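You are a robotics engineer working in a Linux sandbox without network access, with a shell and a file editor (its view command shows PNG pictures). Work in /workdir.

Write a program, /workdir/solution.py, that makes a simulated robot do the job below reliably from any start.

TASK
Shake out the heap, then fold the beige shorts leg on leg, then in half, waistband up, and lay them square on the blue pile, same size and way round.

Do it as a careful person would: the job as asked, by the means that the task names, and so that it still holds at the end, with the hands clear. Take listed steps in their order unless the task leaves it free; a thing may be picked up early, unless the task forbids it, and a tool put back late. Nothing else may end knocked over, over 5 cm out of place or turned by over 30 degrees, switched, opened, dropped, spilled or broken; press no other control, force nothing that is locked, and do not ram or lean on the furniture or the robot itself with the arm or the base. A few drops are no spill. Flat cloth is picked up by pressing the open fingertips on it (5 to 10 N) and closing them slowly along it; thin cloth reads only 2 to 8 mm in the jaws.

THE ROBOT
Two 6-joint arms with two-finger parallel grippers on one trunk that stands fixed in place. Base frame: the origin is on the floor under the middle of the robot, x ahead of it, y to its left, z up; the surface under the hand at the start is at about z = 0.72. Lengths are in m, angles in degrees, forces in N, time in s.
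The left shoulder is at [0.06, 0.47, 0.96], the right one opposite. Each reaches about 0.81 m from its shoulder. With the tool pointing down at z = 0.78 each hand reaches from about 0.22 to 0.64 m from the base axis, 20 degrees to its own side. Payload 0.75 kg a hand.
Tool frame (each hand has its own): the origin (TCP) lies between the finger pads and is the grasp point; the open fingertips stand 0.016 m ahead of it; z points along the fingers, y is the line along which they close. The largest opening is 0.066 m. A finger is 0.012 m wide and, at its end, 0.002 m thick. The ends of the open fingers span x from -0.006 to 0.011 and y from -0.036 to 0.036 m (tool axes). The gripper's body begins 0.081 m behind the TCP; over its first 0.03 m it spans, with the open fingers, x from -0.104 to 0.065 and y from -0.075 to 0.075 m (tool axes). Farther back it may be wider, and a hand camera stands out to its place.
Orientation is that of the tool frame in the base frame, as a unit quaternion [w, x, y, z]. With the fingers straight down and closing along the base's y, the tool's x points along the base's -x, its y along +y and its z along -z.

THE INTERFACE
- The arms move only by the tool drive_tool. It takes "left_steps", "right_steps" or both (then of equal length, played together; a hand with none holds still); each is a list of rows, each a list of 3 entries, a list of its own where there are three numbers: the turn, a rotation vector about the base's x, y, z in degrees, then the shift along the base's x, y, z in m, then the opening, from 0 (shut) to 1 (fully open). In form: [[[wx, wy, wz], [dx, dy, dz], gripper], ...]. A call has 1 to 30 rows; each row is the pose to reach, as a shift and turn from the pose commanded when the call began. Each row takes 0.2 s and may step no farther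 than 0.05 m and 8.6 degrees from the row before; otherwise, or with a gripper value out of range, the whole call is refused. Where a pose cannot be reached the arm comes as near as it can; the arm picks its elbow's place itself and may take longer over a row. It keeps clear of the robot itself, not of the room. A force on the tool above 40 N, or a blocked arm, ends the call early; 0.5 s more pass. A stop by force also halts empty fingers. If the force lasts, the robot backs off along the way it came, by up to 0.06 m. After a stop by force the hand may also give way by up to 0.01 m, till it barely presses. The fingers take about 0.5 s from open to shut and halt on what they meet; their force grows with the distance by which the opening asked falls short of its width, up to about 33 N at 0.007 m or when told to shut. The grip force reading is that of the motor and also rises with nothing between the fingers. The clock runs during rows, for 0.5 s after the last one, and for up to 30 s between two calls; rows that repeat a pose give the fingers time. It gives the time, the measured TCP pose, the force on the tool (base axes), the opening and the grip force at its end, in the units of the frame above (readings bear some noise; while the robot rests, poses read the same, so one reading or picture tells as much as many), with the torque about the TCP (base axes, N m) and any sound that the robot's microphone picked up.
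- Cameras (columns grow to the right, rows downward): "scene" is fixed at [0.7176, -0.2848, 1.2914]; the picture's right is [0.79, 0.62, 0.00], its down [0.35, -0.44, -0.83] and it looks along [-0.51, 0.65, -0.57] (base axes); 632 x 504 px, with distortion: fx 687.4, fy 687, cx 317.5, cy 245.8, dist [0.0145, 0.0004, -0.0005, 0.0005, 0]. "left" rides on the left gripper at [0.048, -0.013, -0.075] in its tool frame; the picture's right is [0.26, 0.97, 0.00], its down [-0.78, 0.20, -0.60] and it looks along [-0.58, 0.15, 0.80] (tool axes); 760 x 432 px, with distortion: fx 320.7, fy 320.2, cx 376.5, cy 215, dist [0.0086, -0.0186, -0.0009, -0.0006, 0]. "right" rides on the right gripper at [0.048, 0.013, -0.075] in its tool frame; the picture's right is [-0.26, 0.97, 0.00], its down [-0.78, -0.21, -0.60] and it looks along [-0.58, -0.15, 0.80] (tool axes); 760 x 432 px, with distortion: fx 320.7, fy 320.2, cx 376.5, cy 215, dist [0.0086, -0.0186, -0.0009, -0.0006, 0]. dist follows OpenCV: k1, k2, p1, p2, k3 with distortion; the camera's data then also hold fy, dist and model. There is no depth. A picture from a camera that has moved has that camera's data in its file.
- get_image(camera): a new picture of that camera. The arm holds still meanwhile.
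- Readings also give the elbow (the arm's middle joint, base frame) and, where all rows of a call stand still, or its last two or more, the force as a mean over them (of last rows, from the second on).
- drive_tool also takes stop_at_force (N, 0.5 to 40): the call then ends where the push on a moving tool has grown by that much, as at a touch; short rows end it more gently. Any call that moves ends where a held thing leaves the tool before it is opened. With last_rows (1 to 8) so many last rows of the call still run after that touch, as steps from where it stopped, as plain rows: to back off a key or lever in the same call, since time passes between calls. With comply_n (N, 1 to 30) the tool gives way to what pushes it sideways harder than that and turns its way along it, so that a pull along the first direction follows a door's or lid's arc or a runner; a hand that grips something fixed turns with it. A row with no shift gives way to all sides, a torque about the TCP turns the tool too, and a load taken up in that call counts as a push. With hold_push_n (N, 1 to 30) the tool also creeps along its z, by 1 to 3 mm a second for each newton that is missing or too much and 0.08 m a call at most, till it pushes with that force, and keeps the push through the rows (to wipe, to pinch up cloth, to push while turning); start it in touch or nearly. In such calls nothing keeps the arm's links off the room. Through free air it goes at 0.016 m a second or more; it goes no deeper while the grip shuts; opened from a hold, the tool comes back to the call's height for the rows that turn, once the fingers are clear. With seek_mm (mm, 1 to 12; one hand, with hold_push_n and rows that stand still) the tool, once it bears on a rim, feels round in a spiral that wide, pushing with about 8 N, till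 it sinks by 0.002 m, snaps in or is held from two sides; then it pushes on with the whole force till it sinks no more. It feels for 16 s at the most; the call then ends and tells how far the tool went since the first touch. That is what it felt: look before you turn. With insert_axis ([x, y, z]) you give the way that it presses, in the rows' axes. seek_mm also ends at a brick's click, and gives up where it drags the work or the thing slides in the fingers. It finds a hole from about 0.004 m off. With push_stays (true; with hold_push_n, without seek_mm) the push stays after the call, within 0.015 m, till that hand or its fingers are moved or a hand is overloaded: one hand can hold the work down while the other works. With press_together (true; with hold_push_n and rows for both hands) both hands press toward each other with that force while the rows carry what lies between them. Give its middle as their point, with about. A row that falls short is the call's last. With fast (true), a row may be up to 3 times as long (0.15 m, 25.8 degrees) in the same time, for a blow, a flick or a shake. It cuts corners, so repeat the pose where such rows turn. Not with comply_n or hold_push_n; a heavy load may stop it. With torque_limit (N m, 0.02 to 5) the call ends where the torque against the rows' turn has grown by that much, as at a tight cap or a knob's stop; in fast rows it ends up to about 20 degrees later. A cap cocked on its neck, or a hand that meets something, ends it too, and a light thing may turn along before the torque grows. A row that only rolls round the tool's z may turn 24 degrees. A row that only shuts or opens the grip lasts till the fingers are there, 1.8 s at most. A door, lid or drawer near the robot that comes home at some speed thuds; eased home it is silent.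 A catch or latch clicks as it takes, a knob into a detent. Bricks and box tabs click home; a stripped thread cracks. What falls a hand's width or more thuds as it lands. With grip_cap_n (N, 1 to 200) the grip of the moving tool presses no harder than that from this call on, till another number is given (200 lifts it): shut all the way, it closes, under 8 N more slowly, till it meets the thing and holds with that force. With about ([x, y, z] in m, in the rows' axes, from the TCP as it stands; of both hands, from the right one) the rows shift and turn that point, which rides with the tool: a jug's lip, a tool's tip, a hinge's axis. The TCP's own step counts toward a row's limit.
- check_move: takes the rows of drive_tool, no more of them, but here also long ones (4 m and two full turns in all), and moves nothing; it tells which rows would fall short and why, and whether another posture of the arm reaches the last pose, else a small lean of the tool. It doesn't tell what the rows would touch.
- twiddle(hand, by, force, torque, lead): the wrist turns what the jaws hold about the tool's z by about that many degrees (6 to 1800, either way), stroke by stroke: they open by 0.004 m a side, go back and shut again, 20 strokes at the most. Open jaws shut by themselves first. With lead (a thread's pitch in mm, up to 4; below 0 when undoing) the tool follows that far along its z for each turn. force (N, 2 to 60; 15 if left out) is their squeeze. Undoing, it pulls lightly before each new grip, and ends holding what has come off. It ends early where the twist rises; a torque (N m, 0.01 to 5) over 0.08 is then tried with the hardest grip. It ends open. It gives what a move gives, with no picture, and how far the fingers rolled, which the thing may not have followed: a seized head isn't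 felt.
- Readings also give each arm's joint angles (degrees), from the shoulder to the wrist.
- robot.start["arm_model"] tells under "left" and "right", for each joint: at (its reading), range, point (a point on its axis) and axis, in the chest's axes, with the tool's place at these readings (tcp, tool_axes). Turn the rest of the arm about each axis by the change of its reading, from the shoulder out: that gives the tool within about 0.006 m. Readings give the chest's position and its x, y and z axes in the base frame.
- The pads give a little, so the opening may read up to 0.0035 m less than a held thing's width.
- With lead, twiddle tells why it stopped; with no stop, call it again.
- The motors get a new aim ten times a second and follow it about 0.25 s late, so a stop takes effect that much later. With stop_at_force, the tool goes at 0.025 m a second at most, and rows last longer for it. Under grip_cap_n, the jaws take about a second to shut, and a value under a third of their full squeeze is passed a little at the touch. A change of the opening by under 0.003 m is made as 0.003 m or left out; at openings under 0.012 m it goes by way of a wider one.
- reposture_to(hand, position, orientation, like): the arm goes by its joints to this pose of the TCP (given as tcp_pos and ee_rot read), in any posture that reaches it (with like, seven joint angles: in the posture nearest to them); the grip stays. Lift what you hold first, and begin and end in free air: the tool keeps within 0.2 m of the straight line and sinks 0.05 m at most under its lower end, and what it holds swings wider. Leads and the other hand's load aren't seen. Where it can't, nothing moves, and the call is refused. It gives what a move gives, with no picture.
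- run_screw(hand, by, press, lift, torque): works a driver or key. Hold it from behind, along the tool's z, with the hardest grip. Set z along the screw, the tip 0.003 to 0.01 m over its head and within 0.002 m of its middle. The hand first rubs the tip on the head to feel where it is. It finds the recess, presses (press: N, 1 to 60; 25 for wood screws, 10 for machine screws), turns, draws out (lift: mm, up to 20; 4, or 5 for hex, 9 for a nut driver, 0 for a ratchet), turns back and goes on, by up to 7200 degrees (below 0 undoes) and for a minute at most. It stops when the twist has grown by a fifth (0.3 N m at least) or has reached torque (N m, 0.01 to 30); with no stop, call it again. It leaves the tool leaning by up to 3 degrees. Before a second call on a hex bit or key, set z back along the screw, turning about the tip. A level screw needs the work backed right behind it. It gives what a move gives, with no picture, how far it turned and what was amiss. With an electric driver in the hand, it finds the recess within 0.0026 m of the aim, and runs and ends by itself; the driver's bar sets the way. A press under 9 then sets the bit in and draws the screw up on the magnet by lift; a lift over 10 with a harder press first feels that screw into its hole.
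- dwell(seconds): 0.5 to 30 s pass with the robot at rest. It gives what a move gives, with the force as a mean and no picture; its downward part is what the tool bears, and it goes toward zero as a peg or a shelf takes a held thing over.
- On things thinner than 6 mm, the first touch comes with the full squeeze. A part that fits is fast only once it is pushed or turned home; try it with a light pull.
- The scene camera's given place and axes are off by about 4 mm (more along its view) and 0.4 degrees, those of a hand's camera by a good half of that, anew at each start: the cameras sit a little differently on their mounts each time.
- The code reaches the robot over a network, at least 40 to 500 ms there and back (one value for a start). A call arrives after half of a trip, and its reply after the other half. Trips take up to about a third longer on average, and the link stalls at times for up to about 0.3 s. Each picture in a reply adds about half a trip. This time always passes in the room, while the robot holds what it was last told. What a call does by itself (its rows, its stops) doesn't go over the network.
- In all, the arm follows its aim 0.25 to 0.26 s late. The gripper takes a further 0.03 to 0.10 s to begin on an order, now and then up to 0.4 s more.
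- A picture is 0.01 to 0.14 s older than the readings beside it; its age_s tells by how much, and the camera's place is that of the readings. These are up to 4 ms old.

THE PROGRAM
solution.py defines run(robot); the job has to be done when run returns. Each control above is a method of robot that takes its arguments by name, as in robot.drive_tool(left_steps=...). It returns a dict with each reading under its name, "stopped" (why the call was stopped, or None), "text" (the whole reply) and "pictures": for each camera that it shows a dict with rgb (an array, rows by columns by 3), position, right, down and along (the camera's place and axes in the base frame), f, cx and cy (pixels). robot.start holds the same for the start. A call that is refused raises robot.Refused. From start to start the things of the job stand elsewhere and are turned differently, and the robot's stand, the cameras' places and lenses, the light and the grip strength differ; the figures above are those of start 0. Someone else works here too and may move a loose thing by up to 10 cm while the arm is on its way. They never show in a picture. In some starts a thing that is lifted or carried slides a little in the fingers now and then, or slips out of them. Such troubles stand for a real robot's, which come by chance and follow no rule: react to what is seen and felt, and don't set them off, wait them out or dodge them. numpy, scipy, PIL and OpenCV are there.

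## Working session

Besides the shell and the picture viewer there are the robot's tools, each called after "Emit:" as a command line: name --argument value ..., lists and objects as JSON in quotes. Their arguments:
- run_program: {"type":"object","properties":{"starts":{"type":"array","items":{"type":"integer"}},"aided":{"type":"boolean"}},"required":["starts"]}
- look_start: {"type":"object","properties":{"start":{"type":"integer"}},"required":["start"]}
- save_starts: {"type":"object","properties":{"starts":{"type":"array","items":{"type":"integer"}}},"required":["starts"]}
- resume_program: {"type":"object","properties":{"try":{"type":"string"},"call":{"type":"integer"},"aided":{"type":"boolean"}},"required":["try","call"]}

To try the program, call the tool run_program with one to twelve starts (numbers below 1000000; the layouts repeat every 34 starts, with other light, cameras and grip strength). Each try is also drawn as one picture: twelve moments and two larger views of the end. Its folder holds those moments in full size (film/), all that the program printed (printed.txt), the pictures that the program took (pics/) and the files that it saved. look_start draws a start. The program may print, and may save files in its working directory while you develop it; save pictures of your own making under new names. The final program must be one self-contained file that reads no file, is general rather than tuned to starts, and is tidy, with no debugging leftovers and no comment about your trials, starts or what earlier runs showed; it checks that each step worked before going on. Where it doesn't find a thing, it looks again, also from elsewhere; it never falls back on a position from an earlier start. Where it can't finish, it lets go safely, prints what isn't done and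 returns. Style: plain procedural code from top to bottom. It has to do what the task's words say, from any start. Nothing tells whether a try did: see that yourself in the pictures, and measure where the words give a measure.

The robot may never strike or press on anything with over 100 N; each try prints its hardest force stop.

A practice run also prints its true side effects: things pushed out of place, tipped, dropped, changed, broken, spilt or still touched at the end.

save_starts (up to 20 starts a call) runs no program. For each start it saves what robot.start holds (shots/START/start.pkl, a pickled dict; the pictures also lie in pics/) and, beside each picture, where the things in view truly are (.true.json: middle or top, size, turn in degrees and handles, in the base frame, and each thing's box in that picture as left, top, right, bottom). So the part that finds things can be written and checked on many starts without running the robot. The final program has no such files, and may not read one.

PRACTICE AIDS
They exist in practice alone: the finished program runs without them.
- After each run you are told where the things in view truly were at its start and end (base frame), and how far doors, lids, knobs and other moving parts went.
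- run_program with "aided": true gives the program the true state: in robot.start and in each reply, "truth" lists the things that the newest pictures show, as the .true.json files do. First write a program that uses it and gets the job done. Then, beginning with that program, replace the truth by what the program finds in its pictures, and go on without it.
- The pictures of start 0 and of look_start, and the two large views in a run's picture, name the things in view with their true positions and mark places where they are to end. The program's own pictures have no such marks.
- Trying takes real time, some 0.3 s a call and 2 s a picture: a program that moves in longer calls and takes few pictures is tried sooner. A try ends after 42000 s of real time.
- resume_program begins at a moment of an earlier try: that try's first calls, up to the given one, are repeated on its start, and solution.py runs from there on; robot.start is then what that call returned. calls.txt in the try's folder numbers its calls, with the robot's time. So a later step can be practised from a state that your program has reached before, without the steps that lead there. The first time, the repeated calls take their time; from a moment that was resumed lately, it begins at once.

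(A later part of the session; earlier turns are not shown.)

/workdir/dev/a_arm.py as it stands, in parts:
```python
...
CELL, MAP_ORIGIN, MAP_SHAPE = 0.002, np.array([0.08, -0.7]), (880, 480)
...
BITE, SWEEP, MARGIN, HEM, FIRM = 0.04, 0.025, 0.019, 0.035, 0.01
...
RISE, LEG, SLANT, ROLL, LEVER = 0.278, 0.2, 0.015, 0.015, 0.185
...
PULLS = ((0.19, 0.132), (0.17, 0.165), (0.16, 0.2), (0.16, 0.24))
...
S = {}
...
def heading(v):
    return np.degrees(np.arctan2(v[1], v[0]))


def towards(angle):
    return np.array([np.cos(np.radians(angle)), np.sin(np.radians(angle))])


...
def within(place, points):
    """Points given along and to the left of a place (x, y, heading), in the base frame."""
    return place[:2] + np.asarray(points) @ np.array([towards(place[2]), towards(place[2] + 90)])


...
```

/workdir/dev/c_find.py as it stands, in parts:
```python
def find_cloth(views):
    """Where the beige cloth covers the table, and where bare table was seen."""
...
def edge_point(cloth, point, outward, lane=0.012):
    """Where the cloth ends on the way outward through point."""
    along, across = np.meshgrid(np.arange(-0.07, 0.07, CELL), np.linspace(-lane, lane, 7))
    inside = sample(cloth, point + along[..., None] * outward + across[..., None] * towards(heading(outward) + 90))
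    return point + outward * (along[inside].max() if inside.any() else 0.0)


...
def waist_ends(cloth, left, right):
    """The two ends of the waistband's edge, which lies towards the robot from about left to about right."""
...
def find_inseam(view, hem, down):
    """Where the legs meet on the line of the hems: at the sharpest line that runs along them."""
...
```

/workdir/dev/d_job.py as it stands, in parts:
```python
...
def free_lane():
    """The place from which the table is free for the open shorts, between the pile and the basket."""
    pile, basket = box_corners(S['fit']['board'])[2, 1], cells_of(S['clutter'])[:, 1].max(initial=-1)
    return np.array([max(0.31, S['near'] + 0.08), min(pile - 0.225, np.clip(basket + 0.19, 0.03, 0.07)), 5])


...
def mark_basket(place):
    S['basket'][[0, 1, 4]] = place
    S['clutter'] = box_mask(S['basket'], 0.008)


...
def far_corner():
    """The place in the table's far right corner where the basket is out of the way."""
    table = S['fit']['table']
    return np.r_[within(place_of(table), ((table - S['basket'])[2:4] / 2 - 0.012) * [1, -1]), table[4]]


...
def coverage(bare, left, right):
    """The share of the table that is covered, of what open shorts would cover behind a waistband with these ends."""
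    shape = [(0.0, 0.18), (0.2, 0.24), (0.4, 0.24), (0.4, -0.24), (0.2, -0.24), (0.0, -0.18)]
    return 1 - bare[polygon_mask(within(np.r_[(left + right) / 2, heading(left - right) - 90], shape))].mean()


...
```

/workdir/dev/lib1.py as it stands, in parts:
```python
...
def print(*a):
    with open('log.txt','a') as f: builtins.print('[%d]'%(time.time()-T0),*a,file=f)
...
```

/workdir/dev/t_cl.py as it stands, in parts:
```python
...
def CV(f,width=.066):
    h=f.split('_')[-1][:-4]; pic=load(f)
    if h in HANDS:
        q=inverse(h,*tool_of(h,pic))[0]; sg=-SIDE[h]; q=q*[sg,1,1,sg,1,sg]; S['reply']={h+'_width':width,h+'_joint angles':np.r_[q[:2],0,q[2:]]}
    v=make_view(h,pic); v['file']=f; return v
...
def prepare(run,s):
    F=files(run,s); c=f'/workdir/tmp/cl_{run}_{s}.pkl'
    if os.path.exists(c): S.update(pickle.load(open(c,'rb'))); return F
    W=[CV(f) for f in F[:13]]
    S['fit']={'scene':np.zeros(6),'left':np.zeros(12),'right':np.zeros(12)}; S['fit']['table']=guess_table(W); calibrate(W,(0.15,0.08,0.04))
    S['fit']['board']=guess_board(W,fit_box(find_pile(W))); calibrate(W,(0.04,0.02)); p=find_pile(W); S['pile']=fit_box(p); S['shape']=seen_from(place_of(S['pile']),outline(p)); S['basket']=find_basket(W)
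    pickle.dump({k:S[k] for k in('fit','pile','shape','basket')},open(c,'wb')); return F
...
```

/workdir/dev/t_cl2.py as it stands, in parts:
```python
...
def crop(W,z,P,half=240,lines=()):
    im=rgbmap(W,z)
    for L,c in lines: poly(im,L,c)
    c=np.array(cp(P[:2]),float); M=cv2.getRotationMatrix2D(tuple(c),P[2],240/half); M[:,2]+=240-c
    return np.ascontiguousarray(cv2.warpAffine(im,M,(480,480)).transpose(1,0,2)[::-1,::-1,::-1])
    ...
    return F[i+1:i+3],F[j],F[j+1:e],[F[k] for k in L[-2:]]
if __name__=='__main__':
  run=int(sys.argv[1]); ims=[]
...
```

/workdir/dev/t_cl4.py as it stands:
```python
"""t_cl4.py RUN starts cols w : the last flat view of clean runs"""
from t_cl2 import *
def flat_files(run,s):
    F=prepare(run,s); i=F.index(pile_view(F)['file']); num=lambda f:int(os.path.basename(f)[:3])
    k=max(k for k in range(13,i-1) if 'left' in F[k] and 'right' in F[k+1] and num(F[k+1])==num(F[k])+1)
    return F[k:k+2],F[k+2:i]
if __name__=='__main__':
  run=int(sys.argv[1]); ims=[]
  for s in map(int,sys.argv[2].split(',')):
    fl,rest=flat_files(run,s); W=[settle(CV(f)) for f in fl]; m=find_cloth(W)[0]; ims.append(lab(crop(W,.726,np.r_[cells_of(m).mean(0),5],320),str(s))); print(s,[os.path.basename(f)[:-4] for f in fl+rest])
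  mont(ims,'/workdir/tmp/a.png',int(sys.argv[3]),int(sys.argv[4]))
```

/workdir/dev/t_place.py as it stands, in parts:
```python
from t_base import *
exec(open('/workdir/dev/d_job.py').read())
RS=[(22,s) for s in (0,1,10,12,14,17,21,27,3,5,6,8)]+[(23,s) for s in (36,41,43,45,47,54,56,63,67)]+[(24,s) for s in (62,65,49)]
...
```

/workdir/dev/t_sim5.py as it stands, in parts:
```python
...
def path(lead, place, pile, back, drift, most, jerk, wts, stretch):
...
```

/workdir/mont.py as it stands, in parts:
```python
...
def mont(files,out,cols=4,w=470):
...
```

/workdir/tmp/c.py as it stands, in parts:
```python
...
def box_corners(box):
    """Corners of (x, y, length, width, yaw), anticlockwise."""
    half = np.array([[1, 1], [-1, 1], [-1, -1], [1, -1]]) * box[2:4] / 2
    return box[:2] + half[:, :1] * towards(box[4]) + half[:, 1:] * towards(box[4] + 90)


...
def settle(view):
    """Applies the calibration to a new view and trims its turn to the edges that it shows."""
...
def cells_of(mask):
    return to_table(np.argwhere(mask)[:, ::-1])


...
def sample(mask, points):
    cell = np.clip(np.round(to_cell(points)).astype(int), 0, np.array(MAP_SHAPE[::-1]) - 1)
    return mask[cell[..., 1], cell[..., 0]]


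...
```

View /workdir/tmp/a.png

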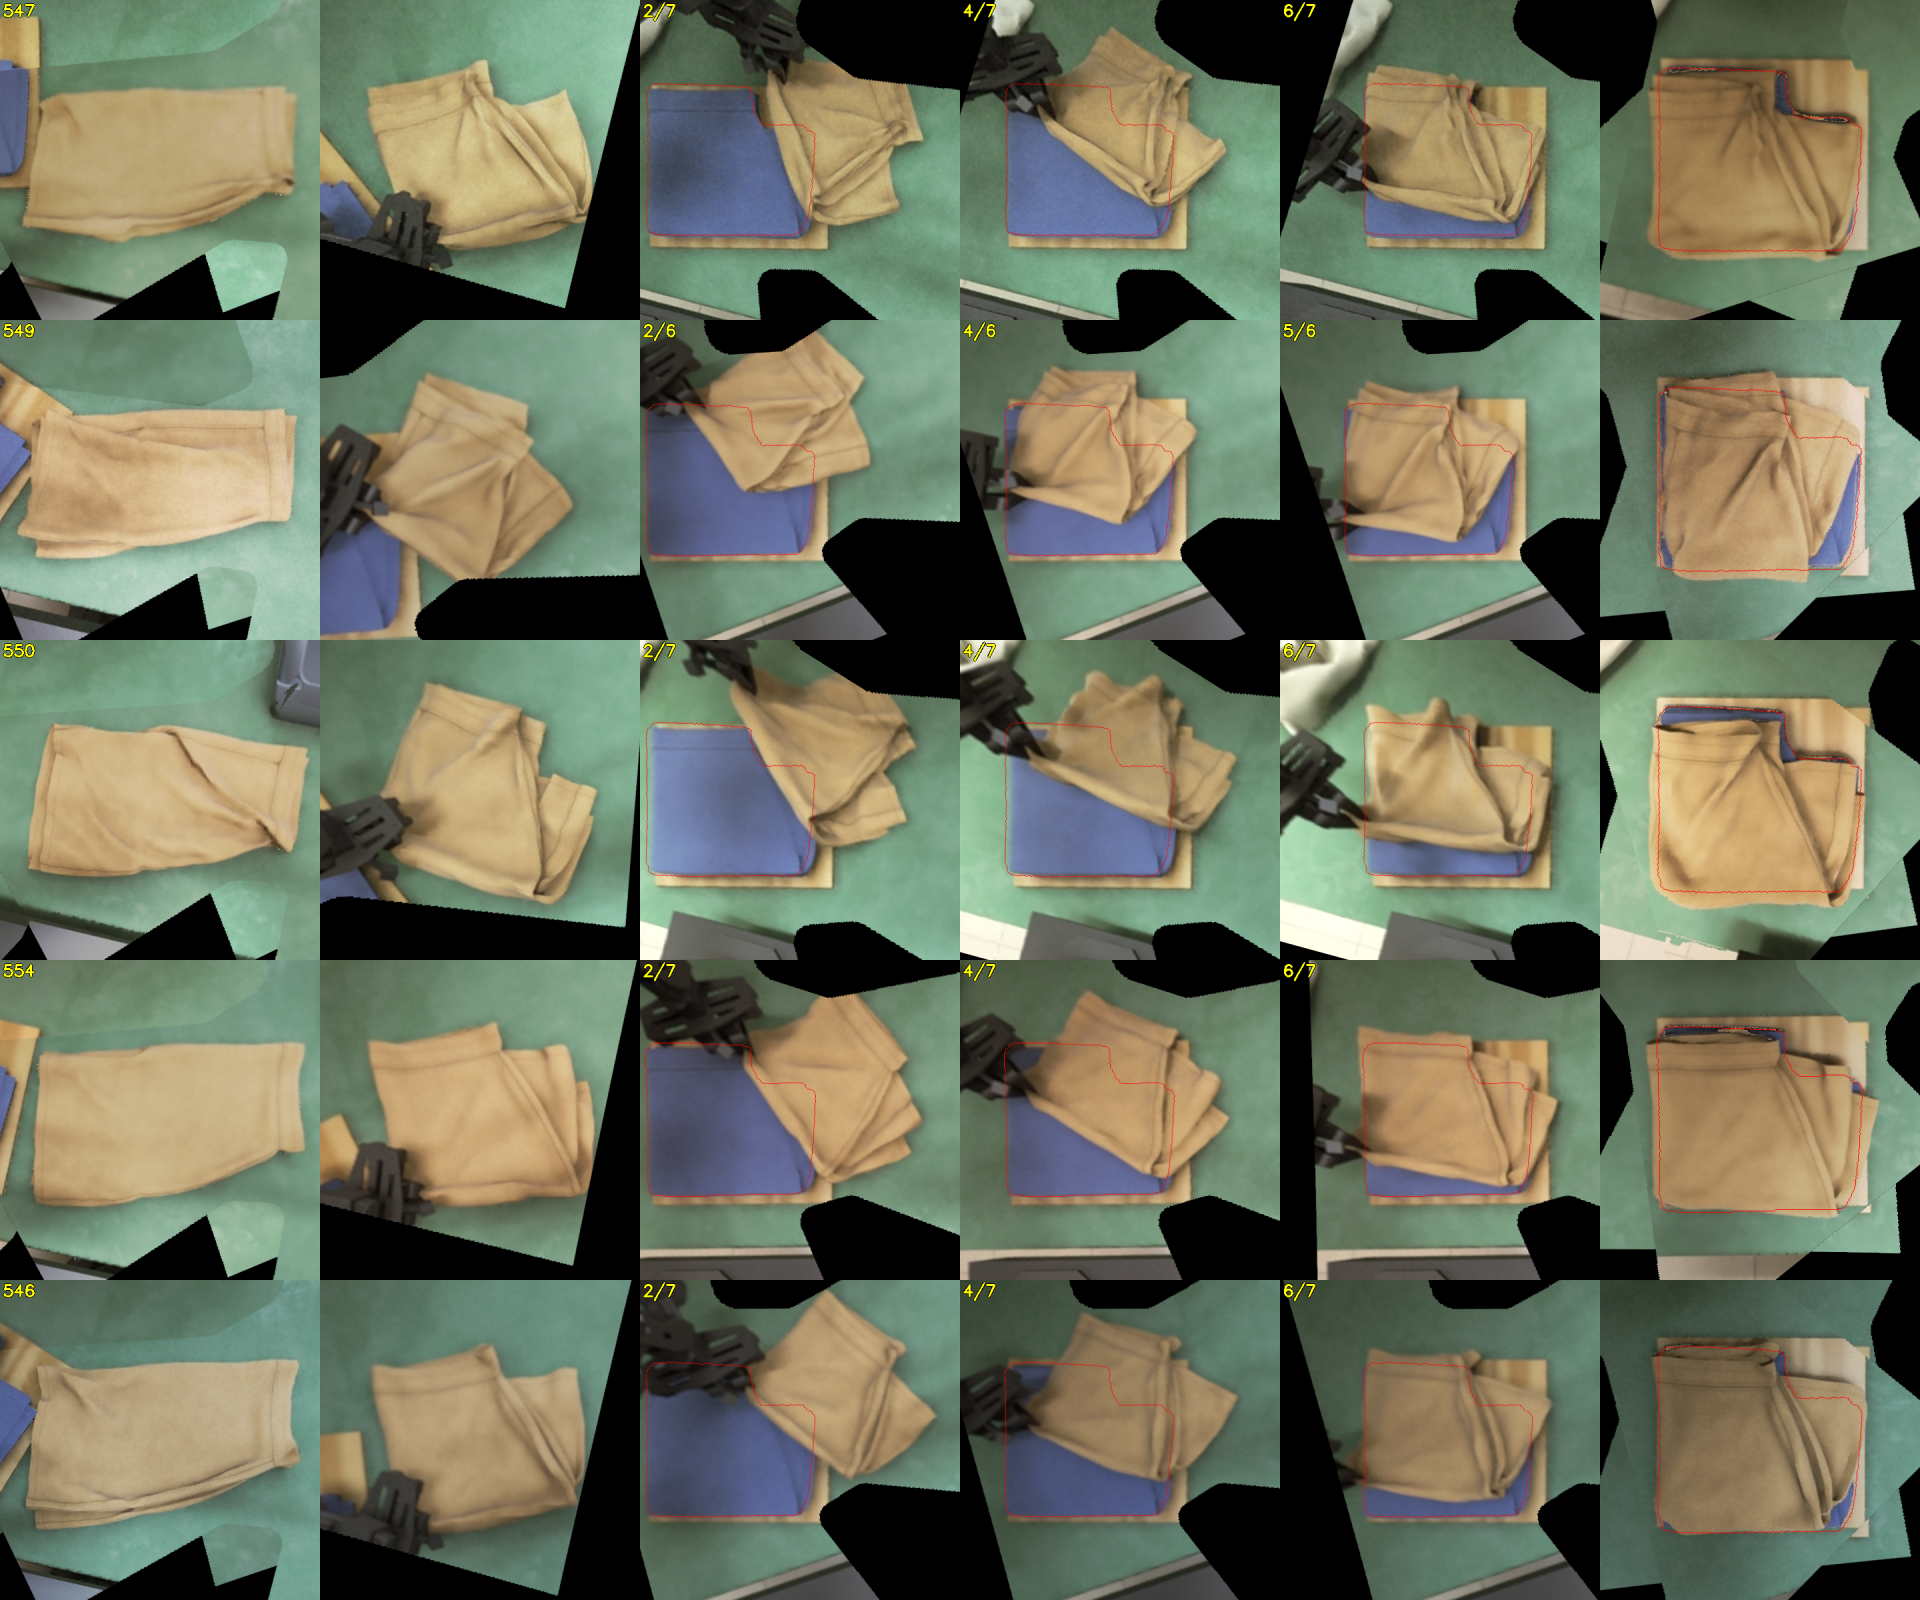

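```bash
cd /workdir/dev; python3 t_cl4.py 051 544,545,546,547,548,549,550,551,552,553,554,555 4 460
```

```text
544 ['133_left', '134_right', '136_right', '144_left']
545 ['078_left', '079_right', '081_right', '090_left']
546 ['090_left', '091_right', '094_right', '102_left']
547 ['245_left', '246_right', '248_right', '256_left']
548 ['150_left', '151_right', '153_right', '161_left']
549 ['305_left', '306_right', '309_right', '316_left']
550 ['107_left', '108_right', '110_right', '118_left']
551 ['087_left', '088_right', '091_right', '099_left']
552 ['087_left', '088_right', '091_right', '099_left']
553 ['103_left', '104_right', '106_right', '114_left']
554 ['086_left', '087_right', '090_right', '098_left']
555 ['102_left', '103_right', '106_right', '114_left']
```

View /workdir/tmp/a.png

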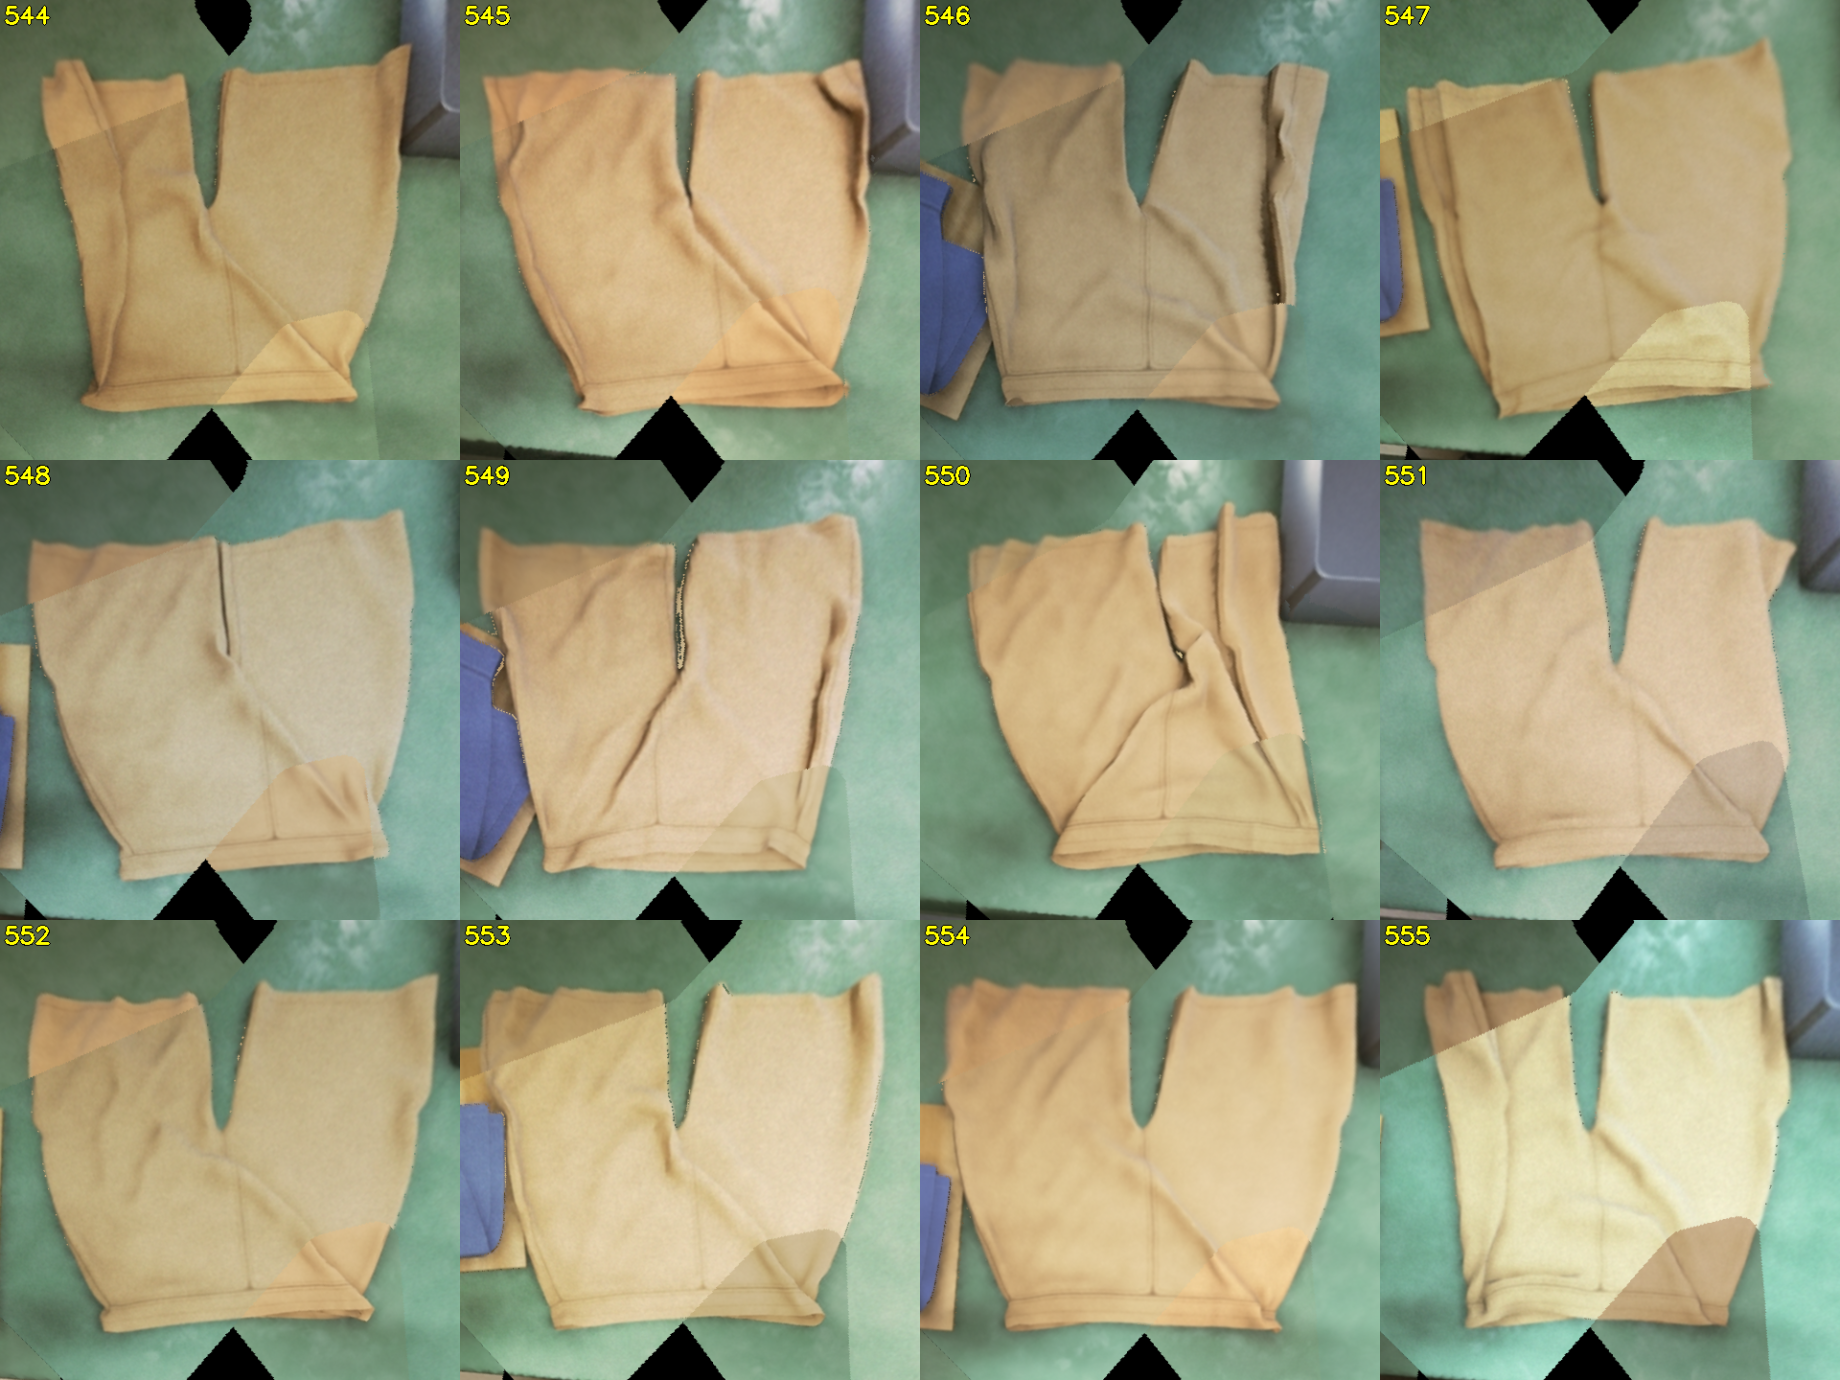

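```bash
cd /workdir/dev; cat > t_cl5.py <<'EOF'
"""t_cl5.py RUN START n1,n2+n3,... cols w : maps of given pictures of a clean run"""
from t_cl2 import *
run,s=int(sys.argv[1]),int(sys.argv[2]); F=prepare(run,s); ims=[]
for g in sys.argv[3].split(','):
    W=[settle(CV(f)) for f in F if int(os.path.basename(f)[:3]) in map(int,g.split('+'))]
    ims.append(lab(crop(W,.728,np.r_[.5,.08,0],380),g))
mont(ims,'/workdir/tmp/a.png',int(sys.argv[4]),int(sys.argv[5]))
EOF
python3 t_cl5.py 051 549 24,27,42,61,80+81,98+99,110,126+127,129,132,147,176,193+194,196,273,289+290,305+306,316 6 320; python3 - <<'EOF'
import sys; sys.path.insert(0,'/workdir/dev'); sys.argv=['x']
from t_cl2 import *
for s in range(544,556):
    prepare(51,s); t=S['fit']['table']; S['near']=np.sort(box_corners(t)[:,0])[:2].mean()
    if S['basket'] is not None: mark_basket(far_corner())
    else: S['clutter']=np.zeros(MAP_SHAPE,bool)
    print(s,s%34,'table y',box_corners(t)[:,1].min().round(2),'far',box_corners(t)[:,0].max().round(2),'basket left',cells_of(S['clutter'])[:,1].max(initial=-1).round(3),'near',cells_of(S['clutter'])[:,0].min(initial=9).round(3),'board',box_corners(S['fit']['board'])[2,1].round(3),'lane',free_lane().round(3))
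EOF
```

```text
Traceback (most recent call last):
  File "<stdin>", line 5, in <module>
NameError: name 'mark_basket' is not defined. Did you mean: 'find_basket'?
```

View /workdir/tmp/a.png

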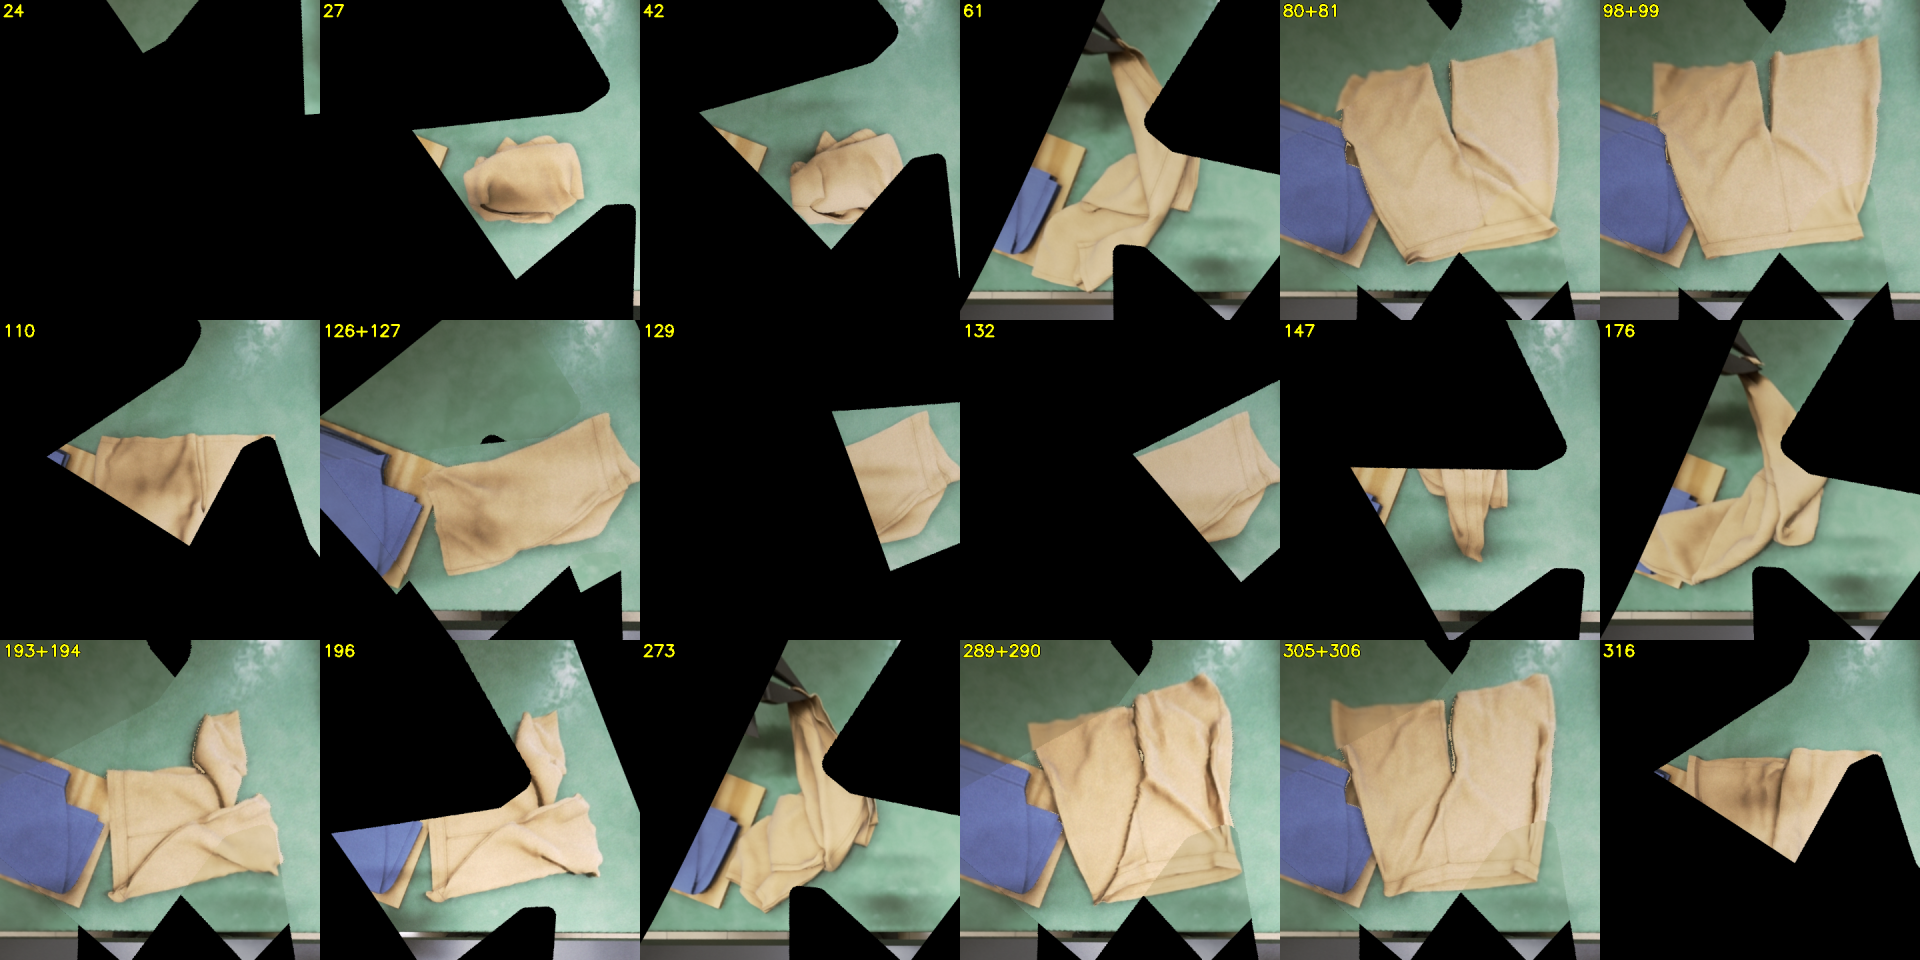

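```bash
cd /workdir/dev; cat t_base.py; python3 - <<'EOF'
import sys; sys.path.insert(0,'/workdir/dev'); sys.argv=['x']
import cv2,numpy as np
R='/workdir/runs/051_start549/pics/'
ims=[cv2.imread(R+f+'.png') for f in ('102_right','110_left','127_right','132_left')]
cv2.imwrite('/workdir/tmp/a.png',np.vstack([np.hstack(ims[:2]),np.hstack(ims[2:])]))
EOF
sed -n '85,115p' /workdir/runs/051_start549/calls.txt | tr '\n' ';'
```

```text
import sys,time;sys.path.insert(0,'/workdir/dev')
from u import *
import os
for f in ('a_arm','b_see','c_find'):
    if os.path.exists(f'/workdir/dev/{f}.py'): exec(compile(open(f'/workdir/dev/{f}.py').read(),f'/workdir/dev/{f}.py','exec'))
def note(*a): pass
np.set_printoptions(precision=2,suppress=True,linewidth=220,legacy='1.25')
def V(e):
    S['reply']=e['reply']; v=make_view(e['h'],load(e['file'])); v['tag']=e['tag']; v['truth']=e['truth']; return v
def setup(run,s,fresh=False):
    L=runlog(run,s); f=f'/workdir/tmp/fit_{run}_{s}.pkl'
    if os.path.exists(f) and not fresh: S['fit']=pickle.load(open(f,'rb')); return L
    W=[V(e) for e in L if e['tag'] in('start','survey')]; t=time.time()
    S['fit']={'table':guess_table(W),'scene':np.zeros(6),'left':np.zeros(12),'right':np.zeros(12)}; t0=S['fit']['table'].copy()
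    calibrate(W,(0.15,0.08,0.04)); S['fit']['board']=b0=guess_board(W,fit_box(find_pile(W))); calibrate(W,(0.04,0.02))
    b=[e for e in L if e['tag']=='survey'][-1]['truth'].get('pile board'); B=S['fit']['board']
    if b: print(s,'%.1fs'%(time.time()-t),'table',S['fit']['table'].round(3),'init',((t0-S['fit']['table'])[:4]*1000).round(),'board0',((b0[:2]-b['centre'][:2])*1000).round(),'err',((B[:2]-b['centre'][:2])*1000).round(),(B[2:4]*1000).round(),round((B[4]-b['yaw']+45)%90-45,1))
    pickle.dump(S['fit'],open(f,'wb')); return L
def pic(im,x0,x1,y0,y1,k=2):
    a,b=np.round(to_cell([[x0,y0],[x1,y1]])).astype(int); a=np.maximum(a,0)
    return np.ascontiguousarray(im[a[1]*k:b[1]*k,a[0]*k:b[0]*k].transpose(1,0,2)[::-1,::-1,::-1])
def rgbmap(W,z,k=2):
    rows,cols=np.mgrid[0:MAP_SHAPE[0]*k,0:MAP_SHAPE[1]*k]/k; P=np.dstack([to_table(np.dstack([cols,rows])),np.full(rows.shape,z)]).astype(np.float32); out=np.zeros(P.shape,np.uint8)
    for v in W[::-1]:
        uv=project(v,P).astype(np.float32); m=cv2.remap(v['kind'],uv,None,0,borderValue=HIDDEN); m=(m!=HIDDEN)&((m!=0)|(out.sum(2)==0)); out[m]=cv2.remap(v['rgb'],uv,None,1)[m]
    return out
def cp(p,k=2): return tuple(np.round(to_cell(p)*k).astype(int).tolist())
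def poly(im,P,col,k=2,closed=True): cv2.polylines(im,[np.int32(np.round(to_cell(P)*k))],closed,col,1)
85 158.0 s drive_tool;86 160.1 s drive_tool;87 162.1 s drive_tool;88 163.8 s drive_tool;89 163.9 s get_image;90 167.0 s drive_tool;91 168.0 s drive_tool;92 170.4 s drive_tool;93 173.7 s drive_tool;94 175.3 s drive_tool;95 178.6 s drive_tool;96 181.0 s drive_tool;97 186.2 s drive_tool;98 188.9 s drive_tool;99 192.5 s drive_tool;100 192.6 s get_image;101 196.8 s drive_tool;102 196.9 s get_image;103 197.1 s get_image;104 199.1 s drive_tool;105 199.2 s get_image;106 203.4 s drive_tool;107 203.5 s get_image;108 205.8 s drive_tool;109 205.9 s get_image;110 207.0 s drive_tool;111 209.4 s drive_tool;112 211.8 s drive_tool;113 213.5 s drive_tool;114 216.7 s drive_tool;115 219.6 s drive_tool;
```

View /workdir/tmp/a.png

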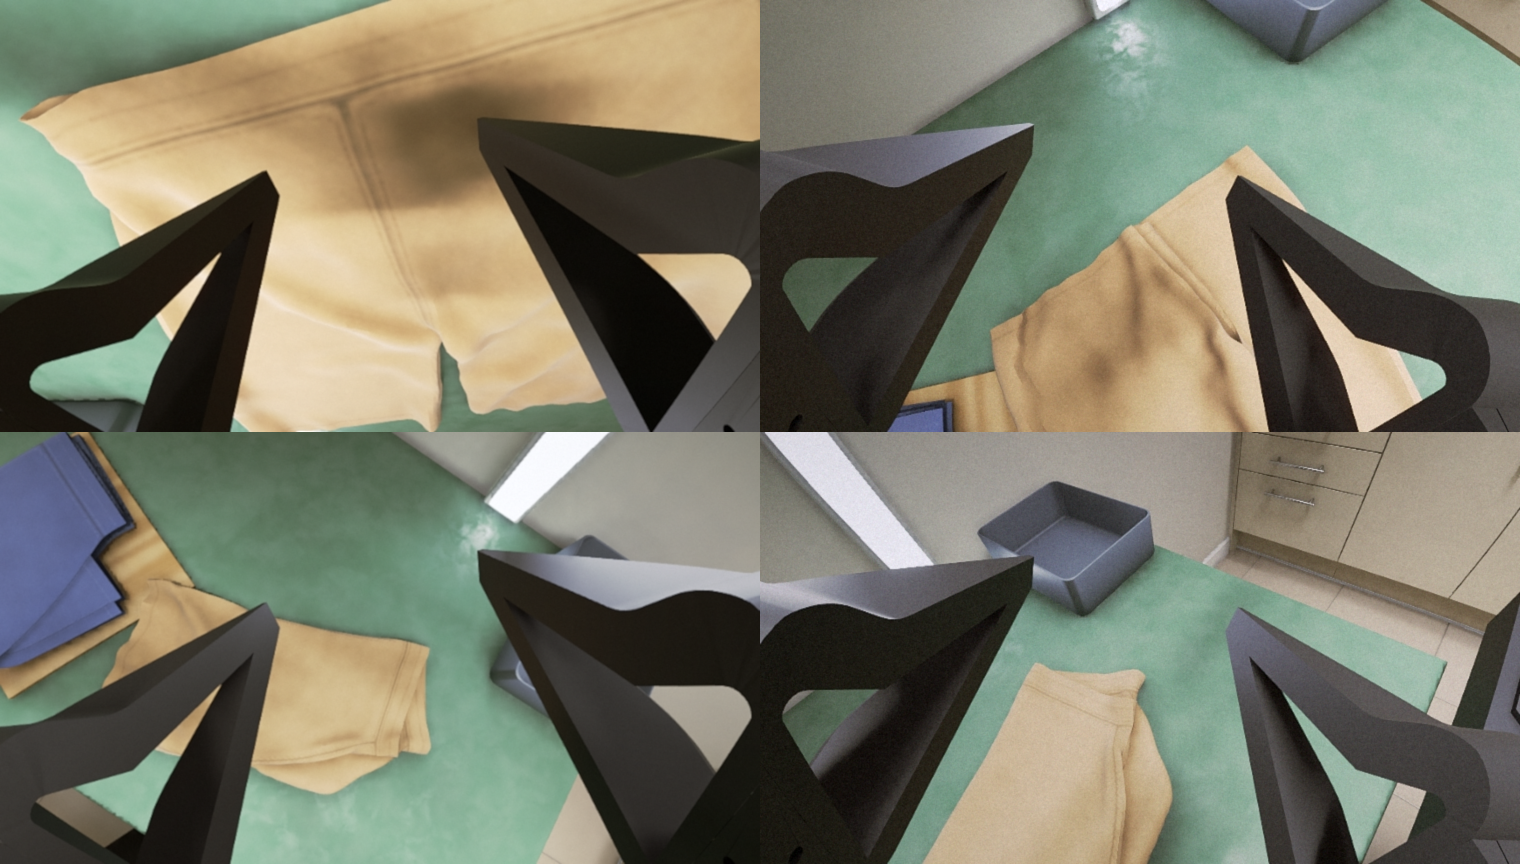

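```bash
cd /workdir/dev; cat > t_cl6.py <<'EOF'
"""t_cl6.py RUN starts : where the hem pinch was aimed in clean runs"""
from t_cl2 import *
exec(compile('\n'.join(l for l in open('/workdir/dev/d_job.py').read().split('\n') if not l.endswith('# DEV')),'d_job','exec'))
num=lambda f:int(os.path.basename(f)[:3])
def passes(F):
    for k in range(13,len(F)-3):
        if 'left' in F[k] and 'right' in F[k+1] and num(F[k+1])==num(F[k])+1 and 'right' in F[k+2]:
            j=k+2
            while j<len(F) and 'right' in F[j]: j+=1
            if j<len(F)-1 and j-k<6 and num(F[j])-num(F[j-1])>5 and 'left' in F[j+1]: yield k,j
if __name__=='__main__':
  run=int(sys.argv[1]); ims=[]
  for s in map(int,sys.argv[2].split(',')):
    F=prepare(run,s); S['near']=np.sort(box_corners(S['fit']['table'])[:,0])[:2].mean(); S['clutter']=np.zeros(MAP_SHAPE,bool)
    if S['basket'] is not None: mark_basket(far_corner())
    lane=free_lane(); print(s,s%34,'basket left/near',cells_of(S['clutter'])[:,1].max(initial=-1).round(3),cells_of(S['clutter'])[:,0].min(initial=9).round(3),'board',box_corners(S['fit']['board'])[2,1].round(3),'lane',lane.round(3))
    for k,j in passes(F):
        cloth,bare=find_cloth([settle(CV(f)) for f in F[k:k+2]])
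        ends=within(lane,[(-.03,.19),(-.03,-.19)]); left,right=waist_ends(cloth,*waist_ends(cloth,*ends)); down=towards(heading(left-right)-90); waist=edge_point(cloth,(left+right)/2,-down); cov=coverage(bare,left,right)
        x,height=PULLS[0]; top=waist+(x-waist[0])*down; hem=top+np.sqrt((RISE+LEG-.06)**2-height**2)*down; across=towards(heading(down)+90)
        v=settle(CV(F[j])); cloth,bare=find_cloth([v]); seam=find_inseam(v,edge_point(cloth,hem,down,.07),down)
        e=np.array([edge_point(cloth,seam+side*across,down) for side in(.04,-.04)]); inset=HEM+np.ptp(e@down)/2
        line=e.mean(0)-inset*down+np.outer(np.arange(-.04,.041,CELL),across); gap=line[sample(bare,line)]; mid=(gap if len(gap) else line).mean(0)+.004*across
        print('   ',num(F[k]),num(F[j]),'width %.3f cover %.3f gap %.3f'%(np.linalg.norm(left-right),cov,len(gap)*CELL),'off centre %.3f'%((mid-hem)@across))
        ims.append(lab(crop([v],.73,np.r_[hem,heading(down)],110,[(np.array([mid-.033*across,mid+.033*across]),(255,0,0)),(np.array([mid-.006*down,mid+.006*down]),(255,0,0))]),'%d/%d'%(s,num(F[j]))))
  mont(ims,'/workdir/tmp/a.png',5,380)
EOF
python3 t_cl6.py 051 544,545,546,547,548,549,550,551,552,553,554,555
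```

```text
544 0 basket left/near -0.178 0.658 board 0.344 lane [0.31 0.03 5.  ]
    133 144 width 0.380 cover 0.897 gap 0.000 off centre 0.004
545 1 basket left/near -0.184 0.61 board 0.37 lane [0.31 0.03 5.  ]
    78 90 width 0.378 cover 0.957 gap 0.000 off centre 0.015
546 2 basket left/near -0.326 0.666 board 0.279 lane [0.31 0.03 5.  ]
    90 102 width 0.388 cover 0.937 gap 0.000 off centre -0.041
547 3 basket left/near -0.334 0.67 board 0.227 lane [0.31 0.   5.  ]
    245 256 width 0.376 cover 0.983 gap 0.000 off centre 0.020
548 4 basket left/near -0.258 0.662 board 0.289 lane [0.31 0.03 5.  ]
    150 161 width 0.361 cover 0.976 gap 0.000 off centre 0.010
549 5 basket left/near -0.328 0.664 board 0.271 lane [0.31 0.03 5.  ]
    98 110 width 0.384 cover 0.978 gap 0.000 off centre -0.041
    305 316 width 0.370 cover 0.985 gap 0.000 off centre -0.024
550 6 basket left/near -0.06 0.618 board 0.429 lane [0.31 0.07 5.  ]
    107 118 width 0.375 cover 0.893 gap 0.000 off centre -0.005
551 7 basket left/near -0.126 0.666 board 0.411 lane [0.31 0.06 5.  ]
    87 99 width 0.382 cover 0.928 gap 0.000 off centre -0.009
552 8 basket left/near -0.226 0.668 board 0.358 lane [0.31 0.03 5.  ]
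    87 99 width 0.373 cover 0.962 gap 0.000 off centre -0.030
553 9 basket left/near -0.334 0.666 board 0.227 lane [0.31 0.   5.  ]
    103 114 width 0.372 cover 0.959 gap 0.000 off centre -0.021
554 10 basket left/near -0.214 0.672 board 0.298 lane [0.31 0.03 5.  ]
    86 98 width 0.378 cover 0.962 gap 0.000 off centre -0.028
555 11 basket left/near -0.174 0.668 board 0.356 lane [0.31 0.03 5.  ]
    102 114 width 0.366 cover 0.904 gap 0.000 off centre 0.015
```

View /workdir/tmp/a.png

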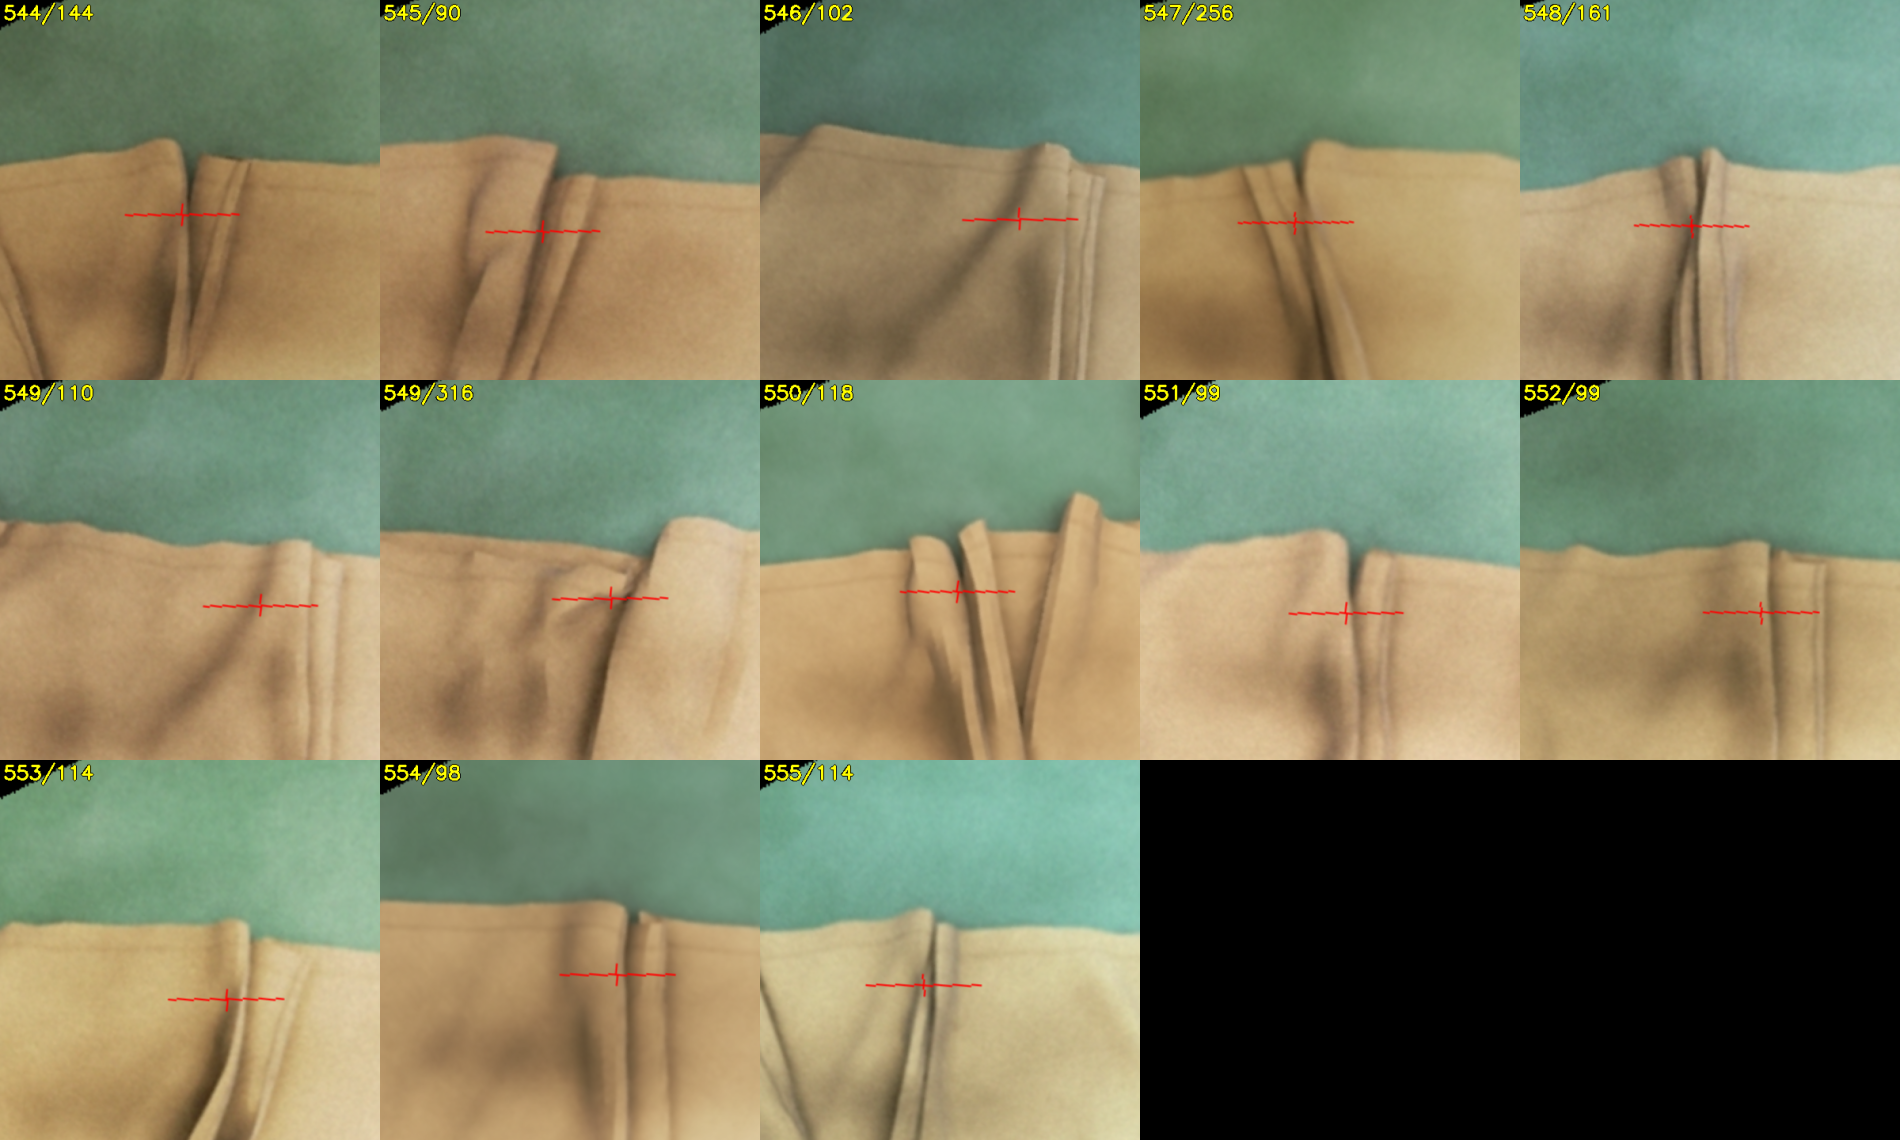

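```bash
cd /workdir/dev; grep -n -B2 -A3 'offsets < -0.045' ed4*.py | head -30; cat t_seam3.py; ls /workdir/runs | sed 's/_start.*//' | uniq -c | tail -20
```

```text
from t_base import *
def seam(view, cloth, hem, down):
    offsets = np.arange(0.1, -0.1, -CELL / 2)
    line = hem + offsets[:, None] * towards(heading(down) + 90)
    grid = line - np.arange(0.012, 0.09, CELL)[:, None, None] * down
    pixels = project(view, np.dstack([grid, np.full(grid.shape[:2], TABLE + 0.012)]))
    strip = np.log(cv2.remap(np.float32(view['rgb'][..., 0]) + 10, np.float32(pixels), None, cv2.INTER_LINEAR, borderMode=cv2.BORDER_REPLICATE))
    sharp = np.abs(cv2.GaussianBlur(strip, (0, 0), 1.2, sigmaY=2) - cv2.GaussianBlur(strip, (0, 0), 2.4, sigmaY=2))
    e=(sharp**2).mean(0)
    e=cv2.GaussianBlur(e[None],(0,0),12)[0]*(1-(offsets/.1)**2)**2
    return line[e.argmax()],offsets[e.argmax()],line-down*(.19-.06*e/e.max())[:,None]
C=pickle.load(open('/workdir/tmp/seams.pkl','rb')); ims=[]
for c in C:
    down=towards(c['P'][2]); hem=c['hem']; p,o,curve=seam(c['view'],c['cloth'],hem,down)
    im=rgbmap([c['view']],.726); cv2.circle(im,cp(hem),2,(255,255,255),-1); poly(im,curve,(0,0,0),closed=False)
    q=seen_from(c['P'],cells_of(morph(c['flat'],cv2.MORPH_CLOSE,0.05)&~c['flat'])); q=q[(q[:,0]>.25)&(q[:,0]<.42)&(abs(q[:,1])<.1)]
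    if len(q): cv2.circle(im,cp(hem+.015*down+np.median(q[:,1])*towards(c['P'][2]+90)),3,(0,0,255),-1)
    for sg in(1,-1): cv2.circle(im,cp(p-.04*down+sg*.033*towards(c['P'][2]+90)),3,(255,0,0),-1)
    im=np.pad(im,((0,200),(0,200),(0,0))); ims.append(lab(pic(im,hem[0]-.2,hem[0]+.04,hem[1]-.11,hem[1]+.11),c['name']))
mont(ims,'/workdir/tmp/a.png',9,210)
     12 032
     12 033
     12 034
     12 035
      1 036
      1 037
      1 038
      1 039
      1 040
      1 041
      1 042
      1 043
      1 044
      1 045
      1 046
     12 047
      1 048
     12 049
     12 050
     12 051
```

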